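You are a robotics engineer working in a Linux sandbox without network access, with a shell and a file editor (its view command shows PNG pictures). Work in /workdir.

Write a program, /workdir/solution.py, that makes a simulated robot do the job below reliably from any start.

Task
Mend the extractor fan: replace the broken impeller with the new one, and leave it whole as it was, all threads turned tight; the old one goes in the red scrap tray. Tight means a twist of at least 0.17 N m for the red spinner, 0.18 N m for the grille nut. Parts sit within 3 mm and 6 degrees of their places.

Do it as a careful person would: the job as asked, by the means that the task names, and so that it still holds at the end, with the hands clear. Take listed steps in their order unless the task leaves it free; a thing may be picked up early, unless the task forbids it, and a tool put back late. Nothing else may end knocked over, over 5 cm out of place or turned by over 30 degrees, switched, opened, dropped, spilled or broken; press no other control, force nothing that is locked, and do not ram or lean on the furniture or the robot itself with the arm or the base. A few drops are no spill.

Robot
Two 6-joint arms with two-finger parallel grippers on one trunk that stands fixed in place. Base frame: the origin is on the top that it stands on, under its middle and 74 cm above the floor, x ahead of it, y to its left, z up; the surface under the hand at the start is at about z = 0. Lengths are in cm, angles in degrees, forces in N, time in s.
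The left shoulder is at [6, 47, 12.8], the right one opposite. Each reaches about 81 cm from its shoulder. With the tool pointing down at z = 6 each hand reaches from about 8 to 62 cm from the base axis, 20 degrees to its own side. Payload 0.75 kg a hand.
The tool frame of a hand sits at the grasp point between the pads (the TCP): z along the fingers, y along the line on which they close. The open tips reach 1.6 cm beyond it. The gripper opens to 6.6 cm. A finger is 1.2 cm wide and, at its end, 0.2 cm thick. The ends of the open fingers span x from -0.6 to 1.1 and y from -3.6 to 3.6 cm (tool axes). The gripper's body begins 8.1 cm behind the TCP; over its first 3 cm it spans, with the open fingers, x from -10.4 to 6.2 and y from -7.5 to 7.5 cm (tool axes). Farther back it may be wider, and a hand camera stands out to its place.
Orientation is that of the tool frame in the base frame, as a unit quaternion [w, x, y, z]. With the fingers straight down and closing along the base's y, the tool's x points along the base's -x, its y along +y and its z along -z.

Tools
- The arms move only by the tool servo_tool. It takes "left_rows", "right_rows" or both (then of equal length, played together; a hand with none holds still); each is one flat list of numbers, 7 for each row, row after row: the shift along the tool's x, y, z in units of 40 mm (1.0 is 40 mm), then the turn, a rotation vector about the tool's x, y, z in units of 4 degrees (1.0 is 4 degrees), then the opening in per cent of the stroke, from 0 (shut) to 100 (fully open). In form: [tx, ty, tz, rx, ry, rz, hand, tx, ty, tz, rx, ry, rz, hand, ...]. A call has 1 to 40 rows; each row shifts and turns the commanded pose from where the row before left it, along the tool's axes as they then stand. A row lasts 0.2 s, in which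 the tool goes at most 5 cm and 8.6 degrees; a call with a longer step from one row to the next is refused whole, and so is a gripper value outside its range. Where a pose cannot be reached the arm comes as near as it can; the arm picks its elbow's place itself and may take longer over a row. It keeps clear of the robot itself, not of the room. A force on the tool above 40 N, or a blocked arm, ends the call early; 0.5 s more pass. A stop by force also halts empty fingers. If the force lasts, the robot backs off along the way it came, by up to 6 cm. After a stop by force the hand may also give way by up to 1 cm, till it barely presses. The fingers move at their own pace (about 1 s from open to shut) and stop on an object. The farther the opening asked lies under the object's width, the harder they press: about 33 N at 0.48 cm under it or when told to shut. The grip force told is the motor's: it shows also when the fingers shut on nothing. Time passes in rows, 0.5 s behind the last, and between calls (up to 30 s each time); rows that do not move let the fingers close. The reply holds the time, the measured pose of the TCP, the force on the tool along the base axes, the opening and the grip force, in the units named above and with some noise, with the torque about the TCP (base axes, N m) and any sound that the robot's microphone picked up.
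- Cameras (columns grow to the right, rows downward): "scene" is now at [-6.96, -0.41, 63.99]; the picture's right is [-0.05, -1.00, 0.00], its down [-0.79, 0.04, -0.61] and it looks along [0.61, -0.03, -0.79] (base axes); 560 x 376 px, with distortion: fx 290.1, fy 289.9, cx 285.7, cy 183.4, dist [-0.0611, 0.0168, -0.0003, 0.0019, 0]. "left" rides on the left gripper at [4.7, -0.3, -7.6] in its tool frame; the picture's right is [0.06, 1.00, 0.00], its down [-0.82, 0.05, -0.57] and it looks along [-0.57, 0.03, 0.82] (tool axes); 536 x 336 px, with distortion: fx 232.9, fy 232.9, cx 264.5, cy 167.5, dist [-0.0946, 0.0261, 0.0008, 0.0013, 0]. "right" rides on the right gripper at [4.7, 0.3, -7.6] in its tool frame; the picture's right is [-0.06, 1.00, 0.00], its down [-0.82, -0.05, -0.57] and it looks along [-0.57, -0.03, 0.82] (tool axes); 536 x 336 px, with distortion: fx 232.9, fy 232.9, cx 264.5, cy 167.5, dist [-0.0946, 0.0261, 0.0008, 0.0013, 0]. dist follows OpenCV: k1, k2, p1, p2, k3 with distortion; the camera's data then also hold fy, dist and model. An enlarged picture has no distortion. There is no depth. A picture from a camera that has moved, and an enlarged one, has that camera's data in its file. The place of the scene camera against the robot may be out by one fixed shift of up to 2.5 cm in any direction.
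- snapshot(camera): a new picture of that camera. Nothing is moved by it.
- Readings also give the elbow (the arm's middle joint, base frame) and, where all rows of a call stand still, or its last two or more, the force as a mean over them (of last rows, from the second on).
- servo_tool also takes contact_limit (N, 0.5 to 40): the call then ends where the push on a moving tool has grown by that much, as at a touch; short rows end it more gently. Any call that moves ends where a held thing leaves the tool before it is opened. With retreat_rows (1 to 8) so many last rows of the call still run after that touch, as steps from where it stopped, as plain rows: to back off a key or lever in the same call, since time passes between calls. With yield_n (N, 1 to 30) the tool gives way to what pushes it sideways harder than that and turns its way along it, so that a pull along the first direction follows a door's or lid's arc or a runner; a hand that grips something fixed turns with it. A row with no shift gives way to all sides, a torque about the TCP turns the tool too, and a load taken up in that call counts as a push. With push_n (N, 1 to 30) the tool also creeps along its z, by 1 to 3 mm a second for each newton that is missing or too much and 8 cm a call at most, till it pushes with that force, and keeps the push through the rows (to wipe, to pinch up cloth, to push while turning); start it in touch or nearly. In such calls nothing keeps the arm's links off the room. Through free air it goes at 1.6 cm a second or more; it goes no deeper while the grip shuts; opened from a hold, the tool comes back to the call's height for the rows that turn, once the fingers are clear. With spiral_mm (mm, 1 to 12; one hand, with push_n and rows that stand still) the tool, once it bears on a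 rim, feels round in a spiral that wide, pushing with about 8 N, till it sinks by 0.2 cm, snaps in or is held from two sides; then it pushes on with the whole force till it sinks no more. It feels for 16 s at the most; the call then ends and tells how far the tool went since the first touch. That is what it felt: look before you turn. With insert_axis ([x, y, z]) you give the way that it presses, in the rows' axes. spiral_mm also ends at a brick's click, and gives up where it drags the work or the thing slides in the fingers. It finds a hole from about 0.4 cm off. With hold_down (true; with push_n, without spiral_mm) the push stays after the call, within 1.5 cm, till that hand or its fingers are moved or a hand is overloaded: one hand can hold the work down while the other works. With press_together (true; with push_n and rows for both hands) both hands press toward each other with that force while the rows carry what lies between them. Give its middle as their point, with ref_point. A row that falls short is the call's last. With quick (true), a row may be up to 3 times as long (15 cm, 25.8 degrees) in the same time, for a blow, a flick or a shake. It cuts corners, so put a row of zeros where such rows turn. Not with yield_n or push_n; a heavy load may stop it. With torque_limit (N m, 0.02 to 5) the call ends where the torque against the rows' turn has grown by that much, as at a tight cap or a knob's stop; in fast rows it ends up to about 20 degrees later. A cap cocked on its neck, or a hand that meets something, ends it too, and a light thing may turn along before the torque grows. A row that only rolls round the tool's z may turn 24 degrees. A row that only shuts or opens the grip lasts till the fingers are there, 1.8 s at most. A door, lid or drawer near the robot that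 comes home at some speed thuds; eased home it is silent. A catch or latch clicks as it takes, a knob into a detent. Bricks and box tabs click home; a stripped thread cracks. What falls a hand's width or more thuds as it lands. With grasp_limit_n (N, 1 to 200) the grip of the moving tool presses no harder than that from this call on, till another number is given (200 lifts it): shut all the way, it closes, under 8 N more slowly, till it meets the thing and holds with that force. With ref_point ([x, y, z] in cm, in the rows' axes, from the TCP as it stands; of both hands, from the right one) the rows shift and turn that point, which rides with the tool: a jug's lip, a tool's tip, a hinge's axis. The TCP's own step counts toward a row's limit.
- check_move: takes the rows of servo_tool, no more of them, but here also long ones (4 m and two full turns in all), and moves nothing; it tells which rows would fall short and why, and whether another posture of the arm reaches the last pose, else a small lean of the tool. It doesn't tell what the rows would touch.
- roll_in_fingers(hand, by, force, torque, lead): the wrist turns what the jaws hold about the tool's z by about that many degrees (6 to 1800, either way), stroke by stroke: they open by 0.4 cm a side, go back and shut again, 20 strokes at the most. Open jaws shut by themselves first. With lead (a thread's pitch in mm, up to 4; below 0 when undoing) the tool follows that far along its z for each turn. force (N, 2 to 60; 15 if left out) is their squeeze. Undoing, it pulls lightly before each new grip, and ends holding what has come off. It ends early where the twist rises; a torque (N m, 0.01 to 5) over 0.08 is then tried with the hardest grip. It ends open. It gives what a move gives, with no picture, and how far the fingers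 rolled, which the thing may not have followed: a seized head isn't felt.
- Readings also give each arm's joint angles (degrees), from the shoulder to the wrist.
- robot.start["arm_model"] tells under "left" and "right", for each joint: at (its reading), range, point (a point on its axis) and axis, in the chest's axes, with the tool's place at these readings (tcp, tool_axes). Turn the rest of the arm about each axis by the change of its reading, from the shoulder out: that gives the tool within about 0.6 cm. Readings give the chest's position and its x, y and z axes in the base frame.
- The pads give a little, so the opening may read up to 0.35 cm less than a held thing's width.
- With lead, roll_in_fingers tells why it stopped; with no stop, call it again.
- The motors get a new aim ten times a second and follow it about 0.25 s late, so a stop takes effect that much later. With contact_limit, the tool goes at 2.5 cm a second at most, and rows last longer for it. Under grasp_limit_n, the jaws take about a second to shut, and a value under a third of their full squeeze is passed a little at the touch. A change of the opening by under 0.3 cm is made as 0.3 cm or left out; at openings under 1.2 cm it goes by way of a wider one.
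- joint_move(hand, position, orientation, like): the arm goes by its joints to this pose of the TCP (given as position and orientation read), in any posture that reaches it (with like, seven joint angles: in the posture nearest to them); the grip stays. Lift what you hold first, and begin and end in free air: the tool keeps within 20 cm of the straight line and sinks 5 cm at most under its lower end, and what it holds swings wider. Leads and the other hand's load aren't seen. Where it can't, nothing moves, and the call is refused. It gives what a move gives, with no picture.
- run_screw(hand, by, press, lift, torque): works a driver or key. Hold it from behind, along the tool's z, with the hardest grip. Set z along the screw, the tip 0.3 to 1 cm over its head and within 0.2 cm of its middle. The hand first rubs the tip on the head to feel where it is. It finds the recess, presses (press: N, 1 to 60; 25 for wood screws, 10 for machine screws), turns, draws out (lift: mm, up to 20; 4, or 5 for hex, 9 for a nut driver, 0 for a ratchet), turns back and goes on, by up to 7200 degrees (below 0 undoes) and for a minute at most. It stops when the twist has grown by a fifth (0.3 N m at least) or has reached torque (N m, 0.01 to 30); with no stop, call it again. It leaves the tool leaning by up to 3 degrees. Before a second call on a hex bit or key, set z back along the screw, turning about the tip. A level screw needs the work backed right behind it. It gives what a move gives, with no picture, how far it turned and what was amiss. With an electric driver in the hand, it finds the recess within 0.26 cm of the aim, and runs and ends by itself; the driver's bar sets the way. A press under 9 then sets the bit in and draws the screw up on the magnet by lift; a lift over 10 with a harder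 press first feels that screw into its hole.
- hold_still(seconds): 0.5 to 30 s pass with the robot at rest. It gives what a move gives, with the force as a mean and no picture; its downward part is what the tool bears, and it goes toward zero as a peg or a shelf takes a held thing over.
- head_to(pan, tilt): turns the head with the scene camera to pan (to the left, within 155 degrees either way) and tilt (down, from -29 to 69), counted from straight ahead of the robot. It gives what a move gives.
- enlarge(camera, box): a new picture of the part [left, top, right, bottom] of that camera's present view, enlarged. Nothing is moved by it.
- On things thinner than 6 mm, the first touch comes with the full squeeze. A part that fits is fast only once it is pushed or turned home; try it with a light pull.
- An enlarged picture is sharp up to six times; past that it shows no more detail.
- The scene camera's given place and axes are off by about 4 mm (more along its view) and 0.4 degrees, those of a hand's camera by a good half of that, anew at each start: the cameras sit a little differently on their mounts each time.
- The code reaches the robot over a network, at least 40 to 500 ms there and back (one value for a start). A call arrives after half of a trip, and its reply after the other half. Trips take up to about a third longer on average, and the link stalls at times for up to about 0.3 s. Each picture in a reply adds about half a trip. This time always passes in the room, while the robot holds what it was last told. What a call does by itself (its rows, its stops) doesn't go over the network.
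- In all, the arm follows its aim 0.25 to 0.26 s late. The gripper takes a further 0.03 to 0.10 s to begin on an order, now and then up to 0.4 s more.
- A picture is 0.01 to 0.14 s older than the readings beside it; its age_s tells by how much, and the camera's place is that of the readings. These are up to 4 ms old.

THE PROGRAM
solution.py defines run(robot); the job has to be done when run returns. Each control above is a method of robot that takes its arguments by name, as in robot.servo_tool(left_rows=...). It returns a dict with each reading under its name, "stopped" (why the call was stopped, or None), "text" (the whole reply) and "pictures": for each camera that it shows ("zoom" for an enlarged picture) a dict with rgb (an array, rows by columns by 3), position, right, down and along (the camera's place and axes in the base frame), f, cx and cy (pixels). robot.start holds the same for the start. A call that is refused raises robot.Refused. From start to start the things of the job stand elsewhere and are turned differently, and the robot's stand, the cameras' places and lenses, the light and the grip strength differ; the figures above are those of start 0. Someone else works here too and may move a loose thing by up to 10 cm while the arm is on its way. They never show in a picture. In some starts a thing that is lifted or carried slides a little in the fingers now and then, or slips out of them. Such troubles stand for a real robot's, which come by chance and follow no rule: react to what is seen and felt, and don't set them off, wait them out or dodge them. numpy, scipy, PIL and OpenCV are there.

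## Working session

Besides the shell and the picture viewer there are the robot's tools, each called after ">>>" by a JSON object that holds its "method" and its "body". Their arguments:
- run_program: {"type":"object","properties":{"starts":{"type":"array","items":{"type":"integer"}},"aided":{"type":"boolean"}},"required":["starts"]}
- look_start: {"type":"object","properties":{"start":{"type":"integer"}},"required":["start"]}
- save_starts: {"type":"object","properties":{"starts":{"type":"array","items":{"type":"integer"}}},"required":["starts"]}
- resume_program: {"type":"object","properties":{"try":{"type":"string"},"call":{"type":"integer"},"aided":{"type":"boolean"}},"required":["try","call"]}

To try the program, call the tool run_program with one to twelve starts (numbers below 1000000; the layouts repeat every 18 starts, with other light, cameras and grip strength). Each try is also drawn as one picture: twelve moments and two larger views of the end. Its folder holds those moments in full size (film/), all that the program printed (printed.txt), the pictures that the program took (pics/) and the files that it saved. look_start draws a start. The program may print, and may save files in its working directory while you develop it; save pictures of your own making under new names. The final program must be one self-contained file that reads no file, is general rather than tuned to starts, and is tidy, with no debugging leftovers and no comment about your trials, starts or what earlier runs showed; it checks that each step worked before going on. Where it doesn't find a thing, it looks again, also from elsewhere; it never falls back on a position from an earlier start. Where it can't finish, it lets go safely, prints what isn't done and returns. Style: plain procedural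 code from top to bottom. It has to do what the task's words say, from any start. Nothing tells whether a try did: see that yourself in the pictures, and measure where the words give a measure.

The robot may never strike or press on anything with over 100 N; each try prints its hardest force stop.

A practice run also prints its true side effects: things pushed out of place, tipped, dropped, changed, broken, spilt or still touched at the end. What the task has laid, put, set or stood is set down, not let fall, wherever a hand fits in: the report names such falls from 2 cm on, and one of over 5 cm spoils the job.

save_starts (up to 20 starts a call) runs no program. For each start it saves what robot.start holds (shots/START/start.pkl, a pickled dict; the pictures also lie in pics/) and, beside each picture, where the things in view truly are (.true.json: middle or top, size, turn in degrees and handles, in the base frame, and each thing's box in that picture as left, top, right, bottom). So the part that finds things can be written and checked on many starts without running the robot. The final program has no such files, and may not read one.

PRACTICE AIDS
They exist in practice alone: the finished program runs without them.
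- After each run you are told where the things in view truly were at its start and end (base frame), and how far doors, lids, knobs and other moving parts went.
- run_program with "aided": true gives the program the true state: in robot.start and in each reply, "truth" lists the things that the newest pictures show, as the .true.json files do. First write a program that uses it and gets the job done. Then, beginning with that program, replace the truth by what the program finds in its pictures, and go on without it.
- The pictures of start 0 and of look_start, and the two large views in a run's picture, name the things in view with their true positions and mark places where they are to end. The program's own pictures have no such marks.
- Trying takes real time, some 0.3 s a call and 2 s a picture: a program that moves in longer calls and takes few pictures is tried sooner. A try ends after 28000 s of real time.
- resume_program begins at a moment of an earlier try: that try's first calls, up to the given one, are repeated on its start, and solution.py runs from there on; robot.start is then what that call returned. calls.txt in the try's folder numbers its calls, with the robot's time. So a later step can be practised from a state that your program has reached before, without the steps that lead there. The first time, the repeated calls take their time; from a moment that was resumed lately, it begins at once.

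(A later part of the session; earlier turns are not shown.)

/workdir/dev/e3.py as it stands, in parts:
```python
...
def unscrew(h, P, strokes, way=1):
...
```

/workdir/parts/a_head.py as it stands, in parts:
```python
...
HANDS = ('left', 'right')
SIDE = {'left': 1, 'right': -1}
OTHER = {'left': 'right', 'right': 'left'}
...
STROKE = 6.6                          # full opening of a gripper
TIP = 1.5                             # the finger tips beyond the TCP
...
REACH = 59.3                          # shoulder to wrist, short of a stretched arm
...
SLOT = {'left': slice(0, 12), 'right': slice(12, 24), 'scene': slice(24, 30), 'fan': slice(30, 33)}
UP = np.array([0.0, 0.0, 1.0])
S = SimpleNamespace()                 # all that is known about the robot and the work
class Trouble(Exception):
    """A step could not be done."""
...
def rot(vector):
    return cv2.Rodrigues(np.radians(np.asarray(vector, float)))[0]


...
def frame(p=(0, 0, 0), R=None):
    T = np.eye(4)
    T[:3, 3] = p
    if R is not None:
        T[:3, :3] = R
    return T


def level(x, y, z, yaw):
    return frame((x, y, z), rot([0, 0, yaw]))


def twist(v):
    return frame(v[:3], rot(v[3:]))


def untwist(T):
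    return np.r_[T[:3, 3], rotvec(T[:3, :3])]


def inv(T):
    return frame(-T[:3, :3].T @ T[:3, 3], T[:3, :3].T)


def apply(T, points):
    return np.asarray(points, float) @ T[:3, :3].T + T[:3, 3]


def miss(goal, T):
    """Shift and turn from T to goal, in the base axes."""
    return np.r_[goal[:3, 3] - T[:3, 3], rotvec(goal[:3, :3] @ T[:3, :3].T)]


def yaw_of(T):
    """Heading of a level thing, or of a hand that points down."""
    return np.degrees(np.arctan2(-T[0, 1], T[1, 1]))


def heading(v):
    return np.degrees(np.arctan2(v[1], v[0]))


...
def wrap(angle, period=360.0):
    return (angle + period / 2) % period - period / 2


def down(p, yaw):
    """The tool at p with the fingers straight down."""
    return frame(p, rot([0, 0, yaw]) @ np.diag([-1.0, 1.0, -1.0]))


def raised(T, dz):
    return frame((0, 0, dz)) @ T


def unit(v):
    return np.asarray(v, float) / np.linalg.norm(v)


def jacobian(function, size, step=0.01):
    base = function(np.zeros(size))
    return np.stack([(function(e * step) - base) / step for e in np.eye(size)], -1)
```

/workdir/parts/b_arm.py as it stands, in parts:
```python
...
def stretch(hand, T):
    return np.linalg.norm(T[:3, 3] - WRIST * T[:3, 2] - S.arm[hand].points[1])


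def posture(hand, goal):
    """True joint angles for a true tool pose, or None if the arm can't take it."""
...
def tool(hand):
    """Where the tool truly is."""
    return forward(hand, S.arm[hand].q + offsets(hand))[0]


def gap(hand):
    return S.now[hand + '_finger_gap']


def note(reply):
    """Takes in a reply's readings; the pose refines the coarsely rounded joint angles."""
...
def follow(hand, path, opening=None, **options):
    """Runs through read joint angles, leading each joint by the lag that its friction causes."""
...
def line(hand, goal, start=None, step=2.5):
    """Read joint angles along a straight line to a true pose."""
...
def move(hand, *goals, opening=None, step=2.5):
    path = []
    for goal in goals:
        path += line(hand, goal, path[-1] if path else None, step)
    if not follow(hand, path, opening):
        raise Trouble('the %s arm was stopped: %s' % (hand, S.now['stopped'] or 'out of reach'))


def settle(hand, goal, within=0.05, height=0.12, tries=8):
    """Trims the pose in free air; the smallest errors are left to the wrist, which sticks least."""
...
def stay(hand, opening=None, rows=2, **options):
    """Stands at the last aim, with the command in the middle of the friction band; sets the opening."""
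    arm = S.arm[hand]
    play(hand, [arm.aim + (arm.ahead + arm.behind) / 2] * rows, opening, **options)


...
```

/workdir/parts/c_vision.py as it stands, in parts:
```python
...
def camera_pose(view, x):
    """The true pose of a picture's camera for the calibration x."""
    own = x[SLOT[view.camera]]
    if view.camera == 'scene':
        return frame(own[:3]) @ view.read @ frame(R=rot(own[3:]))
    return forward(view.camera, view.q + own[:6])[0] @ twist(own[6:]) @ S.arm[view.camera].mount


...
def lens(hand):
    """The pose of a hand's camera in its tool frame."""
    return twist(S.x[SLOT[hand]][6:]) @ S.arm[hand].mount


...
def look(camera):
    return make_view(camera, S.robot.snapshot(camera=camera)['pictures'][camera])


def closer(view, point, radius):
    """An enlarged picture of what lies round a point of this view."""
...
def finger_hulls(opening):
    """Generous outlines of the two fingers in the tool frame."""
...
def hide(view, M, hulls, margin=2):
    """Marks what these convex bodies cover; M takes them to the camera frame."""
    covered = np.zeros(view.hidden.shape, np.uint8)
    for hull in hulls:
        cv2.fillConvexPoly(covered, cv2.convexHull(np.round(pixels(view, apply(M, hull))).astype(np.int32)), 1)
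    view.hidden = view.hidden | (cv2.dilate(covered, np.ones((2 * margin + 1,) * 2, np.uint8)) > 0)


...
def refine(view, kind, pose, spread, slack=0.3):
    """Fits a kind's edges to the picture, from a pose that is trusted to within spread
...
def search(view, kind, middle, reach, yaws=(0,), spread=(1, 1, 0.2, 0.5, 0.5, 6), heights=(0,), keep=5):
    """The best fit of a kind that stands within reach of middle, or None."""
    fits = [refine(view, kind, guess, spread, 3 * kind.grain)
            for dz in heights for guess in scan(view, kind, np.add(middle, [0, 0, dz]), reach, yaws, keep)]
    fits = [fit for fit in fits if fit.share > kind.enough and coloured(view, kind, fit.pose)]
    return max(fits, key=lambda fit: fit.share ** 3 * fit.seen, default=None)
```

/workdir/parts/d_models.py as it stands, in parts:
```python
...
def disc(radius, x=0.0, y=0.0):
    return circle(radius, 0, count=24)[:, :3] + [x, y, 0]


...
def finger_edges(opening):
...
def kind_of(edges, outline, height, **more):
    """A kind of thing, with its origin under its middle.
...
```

View /workdir/tmp/a.png

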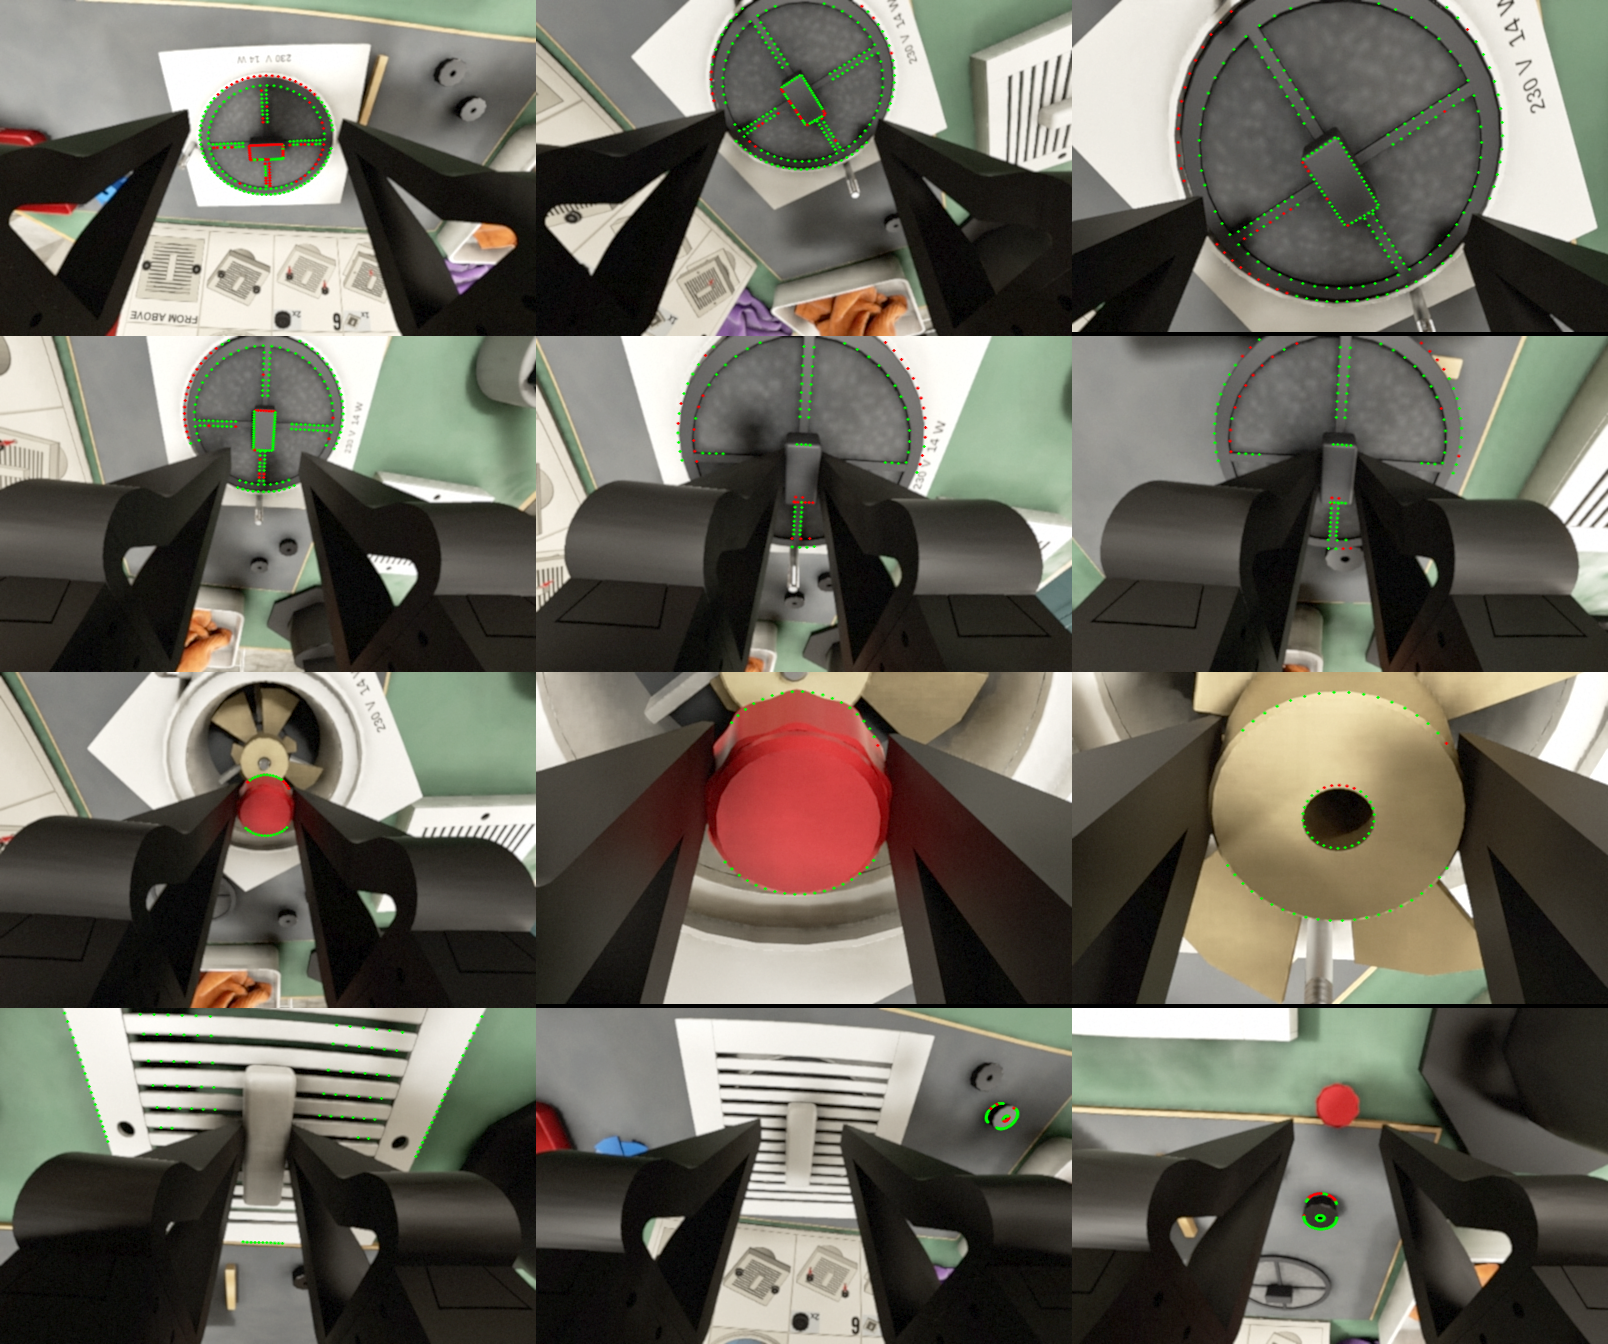

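```bash
cd /workdir && cat > parts/e_calib.py <<'E'


# ---------------------------------------------------------------- the fan as the reference for arms and cameras

def fan(x=None):
    """The fan's pose: its origin lies on the table under its middle, its studs along y."""
    px, py, yaw = (S.x if x is None else x)[SLOT['fan']]
    return level(px, py, 0, yaw)


def setup_calibration():
    """Joint offsets and camera mount of each arm, the scene camera's shift and turn, the fan's place."""
    arm = [2.0, 1.0, 1.0, 3.0, 3.0, 3.0, 0.3, 0.3, 0.4, 0.25, 0.25, 0.25]
    S.x = np.zeros(33)
    S.P = np.diag(np.square(arm + arm + [1.3, 1.3, 1.3, 0.4, 0.4, 0.4] + [50, 50, 90]))


def absorb(residual, noise):
    """Iterated Kalman update; residual(x) is zero for a calibration that explains a measurement."""
    x = S.x
    for _ in range(3):
        H = jacobian(lambda v: residual(x + v), len(x))
        gain = S.P @ H.T @ np.linalg.inv(H @ S.P @ H.T + noise)
        x = S.x - gain @ (residual(x) + H @ (S.x - x))
    S.x, S.P = x, S.P - gain @ H @ S.P
    S.P = (S.P + S.P.T) / 2


def absorb_fan(view, fit, moved=True):
    """The fan stands loose, so its place is taken as new unless nothing has come near it."""
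    if moved:
        S.x[SLOT['fan']] += np.r_[miss(fit.pose, fan())[:2], wrap(yaw_of(fit.pose) - yaw_of(fan()))]
        S.P[SLOT['fan'], SLOT['fan']] += np.diag(np.square([1.0, 1.0, 8.0]))
    noise = np.linalg.inv(fit.information * 2 + 1e-3 * np.eye(6))
    lever = jacobian(lambda v: untwist(inv(fit.M) @ twist(v) @ fit.M), 6)
    noise += lever @ np.diag(np.square([0.04] * 3 + [0.08] * 3)) @ lever.T
    absorb(lambda x: untwist(inv(fit.M) @ inv(camera_pose(view, x)) @ fan(x)), noise)
    view.pose = camera_pose(view, S.x)


def absorb_fingers(hand, views):
    """The open fingers, seen against changing backgrounds, tell how the camera sits on the hand."""
    view = SimpleNamespace(**{**vars(views[-1]), 'pose': lens(hand), 'images': {}})
    view.rgb = np.percentile([v.rgb for v in views], 75, axis=0)
    view.hidden = np.zeros_like(view.hidden)
    fingers = kind_of(lambda eye: finger_edges(view.gap), box(1, 1), TIP)
    fit = refine(view, fingers, np.eye(4), [1, 1, 1, 0.01, 0.01, 0.01], 0.6)
    fit = refine(view, fingers, fit.pose, [1, 1, 1, 0.01, 0.01, 0.01], 0.2)
    if fit.share < 0.6:
        raise Trouble('the %s camera does not show its fingers' % hand)
    tips, mount = [0.3, 0, TIP], S.arm[hand].mount
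    absorb(lambda x: apply(inv(twist(x[SLOT[hand]][6:]) @ mount), tips) - apply(fit.M, tips), 0.03 ** 2 * np.eye(3))


def fit_fan(view, reach=2.0, turn=12, spread=(1, 1, 0.3, 0.6, 0.6, 6), heights=(0,)):
    kind = CLOSED_FAN if S.grille.seated else FILTERED_FAN if S.filter.seated else OPEN_FAN
    return search(view, kind, fan()[:3, 3], reach, yaw_of(fan()) + np.arange(-turn, turn + 1, 3), spread, heights)


def outward(hand, point):
    """The level direction from the shoulder to a point."""
    return unit((point - S.arm[hand].points[1]) * [1, 1, 0])


def viewpoint(hand, target, turn, distance, lean=0.0):
    """A tool pose from which the hand's camera sees target beyond the finger tips; None if out of reach."""
    away = outward(hand, target)
    for more in range(0, 46, 3):
        R = rot((lean + more) * np.cross(away, UP)) @ down(target, heading(away) + turn * SIDE[hand])[:3, :3]
        T = frame(target - R @ (lens(hand)[:3, 3] + distance * np.array([-0.31, 0, 0.95])), R)
        if posture(hand, T) is not None:
            return T
    return None


def calibrate(hand):
    """Looks at the closed fan from several sides."""
    views = []
    for turn, distance, lean in ((0, 23, 0), (50, 20, 12), (110, 19, -5), (60, 18, -8), (-10, 18, 14), (-60, 20, 0),
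                                 (20, 24, 20), (-30, 22, -5), (80, 22, 5)):
        T = viewpoint(hand, apply(fan(), [0, 0, 9.6]), turn, distance, lean)
        if T is None or len(views) == 6:
            continue
        move(hand, T, opening=STROKE)
        view = look(hand)
        fit = fit_fan(view, 3 if views else 7, 9, (3, 3, 3, 6, 6, 6), (0, -1.5, 1.5))
        if fit and fit.share > 0.8:
            absorb_fan(view, fit, moved=len(views) > 2 and np.linalg.norm(miss(fit.pose, fan())[:2]) > 1.5)
            views.append(view)
    if len(views) < 4:
        raise Trouble('the %s camera does not find the fan' % hand)
    absorb_fingers(hand, views)


def survey(kind, z, yaws, spread=(1, 1, 0.3, 0.5, 0.5, 6)):
    """Looks for a kind of thing all over the table, turning the head if need be."""
    for pan, tilt in ((None, None), (0, 58), (30, 55), (-30, 55), (0, 45), (0, 69)):
        if pan is not None:
            note(S.robot.head_to(pan=pan, tilt=tilt))
        view = look('scene')
        eye, sight = view.pose[:3, 3], view.pose[:3, 2]
        middle = eye + sight * (z - eye[2]) / sight[2]
        fit = search(view, kind, middle, 42, yaws, spread, keep=8)
        if fit:
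            return view, fit
    raise Trouble('the head camera does not find one of the things')
E
cat > parts/f_map.py <<'E'


# ---------------------------------------------------------------- where there is room

CELL, CORNER = 0.25, np.array([-20.0, -60.0])           # the height map's grid
BOARD_TOP, TRAY_FLOOR = 0.7, 1.1
CLEAR = 13.5                                            # what travels stays above this height


def place(thing):
    return fan() @ thing.seat if thing.seated else thing.pose


def cells(points):
    return np.clip(np.round((points[..., :2] - CORNER) / CELL).astype(np.int32), 0, [359, 479])


def height_map(without=None, reserved=False):
    """How high things stand all over the table; with reserved, also where they are to be put."""
    here = np.eye(4)
    blocks = [(S.board, BOARD.outline, BOARD_TOP), (S.board, box(9, 6.5, -6.2, 15.2), 1.5),         # the board's two rails
              (S.board, box(60, 30, 14, 52), 9), (S.board, box(60, 30, 14, -52), 9),                # beyond its ends
              (here, box(12, 120, -15), 1), (here, disc(5.2), 3), (here, disc(3), 70),              # table's edge, the pole
              (S.tray.pose, TRAY.outline, 2.9), (fan(), box(15, 15), 9.6 if S.grille.seated else 7.7)]
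    blocks += [(S.board, box(20, 72, 25 + behind), 6 + 3 * behind) for behind in range(9)]          # the leaning leaflet
    blocks += [(here, disc(10.5, *S.arm[hand].points[1][:2]), 25) for hand in HANDS]
    blocks += [(fan(), disc(1.3 if S.grille.seated else 0.4, 0, y), 11) for y in (6.4, -6.4)]
    for thing in S.parts:
        if thing is not without:
            pose = thing.spot if reserved and thing.seated else None if thing.seated or thing.held else thing.pose
            blocks += [] if pose is None else [(pose, thing.kind.outline, pose[2, 3] + thing.kind.grip)]
    heights = np.zeros((360, 480), np.float32)
    for T, outline, height in sorted(blocks, key=lambda block: block[2]):
        cv2.fillConvexPoly(heights, cells(apply(T, outline))[:, ::-1].copy(), float(height))
    if not S.filter.seated and not reserved:
        cv2.fillConvexPoly(heights, cells(apply(fan(), disc(4.65)))[:, ::-1].copy(), 3.0)
    return heights


def body_points(opening):
    """The underside of a hand, in its tool frame."""
    fingers = [[x, side * (opening / 2 + 0.2 + 0.47 * up), TIP - up]
               for side in (1, -1) for up in np.arange(0.5, 8, 0.7) for x in (-0.2 - 0.18 * up, 0.7 + 0.18 * up)]
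    slabs = [np.mgrid[x0:x1:9j, -y:y:11j, z:z:1j].reshape(3, -1).T
             for x0, x1, y, z in ((-3, 3, 7.5, -8), (-10.4, -3, 2.3, -8), (3, 6.2, 2.3, -6.8))]
    return np.vstack([fingers] + slabs)


def opening_for(thing):
    return thing.kind.width + 1.4


def tool_for(hand, thing, pose, grasp=None):
    """The tool's pose for the thing at pose, turned so that the hand has the most room; None if there is none."""
    heights = cv2.dilate(height_map(without=thing), np.ones((5, 5), np.uint8))
    body = body_points(opening_for(thing))
    easy = heading(outward(hand, pose[:3, 3])) + 30 * SIDE[hand]
    if thing.kind.round:
        options = [level(*pose[:3, 3], easy + turn) for turn in range(-165, 166, 15)]
    else:
        options = [pose] if thing.turned or grasp is not None else [pose, pose @ level(0, 0, 0, 180)]
    best, rating = None, -np.inf
    for option in options:
        T = option @ (down(thing.kind.grip * UP, 0) if grasp is None else inv(grasp))
        points = apply(T, body)
        room = (points[:, 2] - heights[tuple(cells(points).T)]).min()
        value = min(room, 1.0) - abs(wrap(yaw_of(T) - easy)) / 400
        if room > -0.3 and value > rating and all(posture(hand, raised(T, dz)) is not None for dz in (-1, 3.5)):
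            best, rating = T, value
    return best


def free_spot(thing, hands):
    """A level place, clear of all else, where these hands can set the thing down and take it up again."""
    heights = height_map(without=thing, reserved=True)
    yaw = 0 if thing.kind.round else yaw_of(level(0, 0, 0, S.work_yaw) @ thing.seat)
    footprint = np.zeros((101, 101), np.uint8)
    cv2.fillConvexPoly(footprint, np.round(apply(level(0, 0, 0, yaw), thing.kind.outline)[:, 1::-1] / CELL + 50).astype(np.int32), 1)
    steps = (heights > 0.8) | (cv2.morphologyEx(heights, cv2.MORPH_GRADIENT, np.ones((2, 2), np.uint8)) > 0)
    room = CELL * cv2.distanceTransform(1 - cv2.dilate(steps.astype(np.uint8), footprint), cv2.DIST_L2, 5)
    xy = CORNER + CELL * np.moveaxis(np.indices(heights.shape), 0, -1)
    cost = np.linalg.norm(xy - fan()[:2, 3], axis=2) - 6 * np.minimum(room, 3)
    cost += 25 * (heights > 0) * (thing.kind.colour == 'black')             # black hardly shows on the board
    for hand in hands:
        distance = np.linalg.norm(xy - S.arm[hand].points[1][:2], axis=2)
        cost[(distance < 21) | (distance > 56.5)] = np.inf
    cost[room < 0.7] = np.inf
    for _ in range(40):
        cell = np.unravel_index(np.argmin(cost), cost.shape)
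        if np.isinf(cost[cell]):
            break
        pose = level(*xy[cell], heights[cell], yaw)
        if all(tool_for(hand, thing, pose) is not None for hand in hands):
            return pose
        cost[np.linalg.norm(xy - xy[cell], axis=2) < 1.5] = np.inf
    raise Trouble('there is no room for the %s' % thing.name)


def within_reach(hand, T):
    """T, leaned about the TCP as far as the arm needs it."""
    axis = np.cross(outward(hand, T[:3, 3]), UP)
    leaned = (frame(T[:3, 3], rot(lean * axis) @ T[:3, :3]) for lean in range(0, 60, 2))
    return next((L for L in leaned if stretch(hand, L) < REACH - 0.3), T)


def aloft(hand, T):
    """T at the height at which the hand, and what it holds, clears all things."""
    held = S.arm[hand].held
    return within_reach(hand, raised(T, max(0, CLEAR + (held.kind.grip if held else TIP) - T[2, 3])))


def travel(hand, goal, opening=None):
    move(hand, aloft(hand, tool(hand)), aloft(hand, goal), within_reach(hand, goal), opening=opening)


def rest(hand):
    travel(hand, down((22, 32 * SIDE[hand], 22), 0))
E
cat > parts/g_handle.py <<'E'


# ---------------------------------------------------------------- finding things

def solid(thing):
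    return np.vstack([thing.kind.outline, thing.kind.outline + thing.kind.height * UP])


def view_past(camera):
    """A picture in which what the hands hold, and the hands that are not the camera's own, are marked as hidden."""
    view = look(camera)
    for hand in HANDS:
        M, held = inv(view.pose) @ tool(hand), S.arm[hand].held
        hulls = [] if hand == camera else finger_hulls(gap(hand)) + [body_points(0)[-297:]]
        hulls += [apply(held.grasp, solid(held))] if held else []
        hide(view, M, [hull for hull in hulls if apply(M, hull)[:, 2].min() > 2])
    return view


def overlook(hand, target, distance):
    """Pictures of a place from one side after another."""
    for turn, more in ((30, 0), (110, 3), (-50, 3), (30, 10)):
        T = viewpoint(hand, target, turn, distance + more)
        if T is not None:
            travel(hand, T, None if S.arm[hand].held else STROKE)
            yield view_past(hand)


def find_fan(hand):
    for view in overlook(hand, apply(fan(), [0, 0, 8]), 21):
        fit = fit_fan(view) or fit_fan(view, 12, 42)
        if fit:
            return absorb_fan(view, fit)
    raise Trouble('the fan is not to be found')


def see_fan(hand):
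    """Measures the fan from where the hand is.  Gives the picture, or None if the fan is not where it was."""
    view = view_past(hand)
    fit = fit_fan(view)
    if fit:
        absorb_fan(view, fit)
        return view
    return None


def watch_fan():
    """Tells from the head whether the fan has been moved, while a wide thing blocks the hand's view."""
    view = closer(look('scene'), apply(fan(), [0, 0, 7]), 19)
    fit = fit_fan(view) or fit_fan(view, 12, 42)
    if fit and np.abs(miss(fit.pose, fan()) / [0.4, 0.4, 9, 9, 9, 2.5]).max() > 1:
        absorb_fan(view, fit)


def spy(view, thing, reach, middle=None):
    """Looks in a picture for a loose thing, and notes its new place."""
    kind, pose = thing.kind, thing.pose
    for other in S.parts:
        if other is not thing and other.kind is kind and not other.held:
            hide(view, inv(view.pose) @ place(other), [solid(other)])
    yaws = [0] if kind.round else yaw_of(pose) + (np.arange(-9, 10, 3) if reach < 3 else np.arange(-90, 90, 3))
    fit = search(view, kind, pose[:3, 3] if middle is None else middle, reach, yaws, (1, 1, 0.3, 1, 1, 6))
    if fit is None:
        return False
    if np.linalg.norm(miss(fit.pose, pose)[:2]) > 2.5:
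        ground = height_map(without=thing)[tuple(cells(fit.pose[:3, 3]))]
        if ground > 4.5:
            return False
        eye, top = view.pose[:3, 3], apply(fit.pose, kind.height * UP)
        pose = frame(eye + (top - eye) * (ground + kind.height - eye[2]) / (top[2] - eye[2]) - kind.height * UP)
    else:
        pose = frame(np.r_[fit.pose[:2, 3], fit.pose[2, 3]])
    thing.pose = pose @ level(0, 0, 0, yaw_of(fit.pose))
    return True


def find(hand, thing):
    """Looks for a loose thing where it was, then round about, then all over the table."""
    for view in overlook(hand, apply(thing.pose, thing.kind.height * UP), 23):
        if spy(view, thing, 2.5) or spy(view, thing, 14):
            return
    for each in HANDS:
        travel(each, down((20, 40 * SIDE[each], 30), 0))
    for x, y in sorted(((x, y) for x in (2, 20, 38) for y in (-28, 0, 28)), key=lambda p: np.hypot(*(p - thing.pose[:2, 3]))):
        note(S.robot.head_to(pan=float(np.clip(heading((x + 12, y)), -50, 50)), tilt=66))
        middle = np.array([x, y, 0.3])
        if spy(closer(look('scene'), middle, 14), thing, 17, middle):
            return
    raise Trouble('the %s is not to be found' % thing.name)


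def sight(hand, thing):
    """Measures a thing from close by, before it is gripped."""
    if not thing.seated:
        view = look(hand)
        return spy(closer(view, apply(thing.pose, thing.kind.height * UP), 3) if thing.kind.round else view, thing, 1.5)
    view = see_fan(hand)
    if view and thing is S.filter:
        fit = search(view, FILTER, place(thing)[:3, 3], 0.4, yaw_of(place(thing)) + np.arange(-90, 90, 3))
        if fit:
            thing.seat = level(0, 0, thing.seat[2, 3], yaw_of(inv(fan()) @ fit.pose))
        return fit is not None
    return view is not None


def check_hold(hand):
    """Measures how the held thing sits in the fingers."""
    thing = S.arm[hand].held
    kind = thing.kind
    if not holds(hand, thing):
        raise Dropped
    view = look(hand)
    if kind.round:
        view = closer(view, apply(tool(hand) @ thing.grasp, kind.height * UP / 2), 1.7 * kind.width / 2)
    view.pose = lens(hand)
    tilt = 0.5 if kind.round else 3.0
    fits = [refine(view, kind, thing.grasp, (0.5, 0.5, 0.1, tilt, tilt, 3), slack) for slack in (0.15, 0.4)]
    fit = max(fits, key=lambda fit: fit.share)
    if fit.share > kind.enough:
        thing.grasp = fit.pose
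    return fit.share > kind.enough


# ---------------------------------------------------------------- taking and putting

def holds(hand, thing):
    return abs(gap(hand) - thing.kind.width) < 0.4


def shut(hand, thing):
    stay(hand, 0, 5)
    return holds(hand, thing)


def release(hand, thing):
    """Takes the load off, opens, and rises clear of the thing."""
    arm = S.arm[hand]
    arm.aim, arm.held, thing.held = arm.q.copy(), None, False
    stay(hand)
    stay(hand, opening_for(thing), 4)
    move(hand, within_reach(hand, raised(tool(hand), 3.0)), step=0.6)


def sink(hand, depth):
    """Lowers the tool gently by depth, or till it meets something.  Gives the way that was left."""
    arm = S.arm[hand]
    bottom = raised(tool(hand), -depth)
    left = depth
    while left > 0.2:
        follow(hand, line(hand, raised(bottom, max(0, left - 0.6)), step=0.15), free=False, contact_limit=10)
        before, left = left, -miss(bottom, tool(hand))[2]
        if before - left < 0.15:
            break
    arm.aim = arm.q.copy()
    return left


def reach_round(hand, thing):
    """Brings the open fingers round a thing.  False if it was not where it had been seen."""
    if thing.seated:
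        find_fan(hand)
    else:
        find(hand, thing)
    goal = tool_for(hand, thing, place(thing))
    if goal is None:
        return False
    offset = inv(place(thing)) @ goal
    travel(hand, raised(goal, 3.0), opening_for(thing))
    if not sight(hand, thing):
        return False
    goal = place(thing) @ offset
    if thing.kind.round:
        goal = down(goal[:3, 3], yaw_of(tool(hand)))
    settle(hand, raised(goal, 2.2), 0.12, 0.3, 4)
    move(hand, raised(goal, 0.8), step=0.5)
    if sink(hand, -miss(goal, tool(hand))[2]) > 0.45:
        move(hand, raised(goal, 3.0), step=0.6)
        return False
    settle(hand, goal, 0.08, 0.15, 4)
    return True


def lift(hand, thing):
    """Draws a gripped thing straight up, off whatever it sits on."""
    T = tool(hand)
    pose = place(thing) @ frame(thing.rise * UP)
    thing.grasp = inv(T) @ (level(*pose[:3, 3], yaw_of(T)) if thing.kind.round else pose)
    thing.grasp[1, 3] = 0
    if not thing.kind.round and not thing.turned:
        thing.turned = True
    height = thing.kind.entry + 1.5 if thing.seated else 1.5
    height += 2.0 * (thing is S.grille and thing.seated)
    S.arm[hand].held, thing.held, thing.seated, thing.rise, thing.pose = thing, True, False, 0.0, pose
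    move(hand, within_reach(hand, raised(T, height)), step=0.35)
    check_hold(hand)


def take(hand, thing):
    if thing.seated and thing.kind.travel:
        unscrew(hand, thing)
    elif not (reach_round(hand, thing) and shut(hand, thing)):
        release(hand, thing)
        return False
    lift(hand, thing)
    return True


def set_down(hand, thing, pose):
    """Sets the held thing down on a level place.  False if something was in the way."""
    goal = tool_for(hand, thing, pose, thing.grasp)
    if goal is None:
        return False
    travel(hand, raised(goal, 2.5))
    check_hold(hand)
    settle(hand, raised(goal, 1.4), 0.2, 0.3, 3)
    if sink(hand, 2.8) > 2.2:
        return False
    T = tool(hand) @ thing.grasp
    thing.pose = level(*T[:3, 3], yaw_of(T))
    release(hand, thing)
    return True


def mount(hand, thing):
    """Lowers the held thing onto its stud, shaft or ring.  False if it would not go on."""
    kind, wide = thing.kind, thing.kind.radius > 2
    for dx, dy in ((0, 0), (0, 0), (0.13, 0), (-0.13, 0), (0, 0.13), (0, -0.13)):
        resting = fan() @ thing.seat @ frame(kind.travel * UP)
        goal = tool_for(hand, thing, resting, thing.grasp)
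        if goal is None:
            return False
        if abs(miss(goal, tool(hand))[:2]).max() > 2:
            move(hand, aloft(hand, tool(hand)))
            if wide:
                watch_fan()
            travel(hand, raised(goal, max(kind.entry + 1.5, 11.6 - resting[2, 3]) if wide else kind.entry + 2))
        check_hold(hand)
        if not wide and not see_fan(hand):
            find_fan(hand)
            continue
        resting = fan() @ thing.seat @ frame(kind.travel * UP)
        if kind.round:
            resting = level(*resting[:3, 3], yaw_of(tool(hand) @ thing.grasp))
        goal = resting @ frame((dx, dy, 0)) @ inv(thing.grasp)
        if wide:
            settle(hand, within_reach(hand, raised(goal, kind.entry + 1.5)), 0.1, 0.3, 4)
            move(hand, raised(goal, kind.entry + 0.4), step=0.4)
        settle(hand, raised(goal, kind.entry + 0.35), 0.04, 0.12)
        if sink(hand, 0.2 - miss(goal, tool(hand))[2]) < 0.48:
            thing.seated, thing.rise = True, kind.travel
            release(hand, thing)
            return True
        move(hand, within_reach(hand, raised(goal, kind.entry + 1.5)), step=0.4)
    return False


def reaches(hand, thing, pose):
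    return tool_for(hand, thing, pose) is not None


def carry(thing, put, target):
    """Takes a thing and lets put(hand) put it at target, by way of a place between the arms if one can't do it alone."""
    for _ in range(8):
        able = [hand for hand in (S.main, S.helper) if reaches(hand, thing, place(thing))] or [S.main]
        needed = [hand for hand in (S.main, S.helper) if reaches(hand, thing, target())] or [S.main]
        hand = next((hand for hand in able if hand in needed), able[0])
        rest(OTHER[hand])
        try:
            if hand in needed and put is mount:
                find_fan(hand)
            if not take(hand, thing):
                continue
            if hand in needed and (mount(hand, thing) if put is mount else set_down(hand, thing, target())):
                return
            if not set_down(hand, thing, free_spot(thing, {hand, needed[0]})):
                raise Trouble('the %s cannot be set down' % thing.name)
        except Dropped:
            S.arm[hand].held, thing.held = None, False
            thing.pose = level(*tool(hand)[:2, 3], BOARD_TOP, yaw_of(thing.pose))
    raise Trouble('the %s could not be put in its place' % thing.name)
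E
```

```text
(no output)
```

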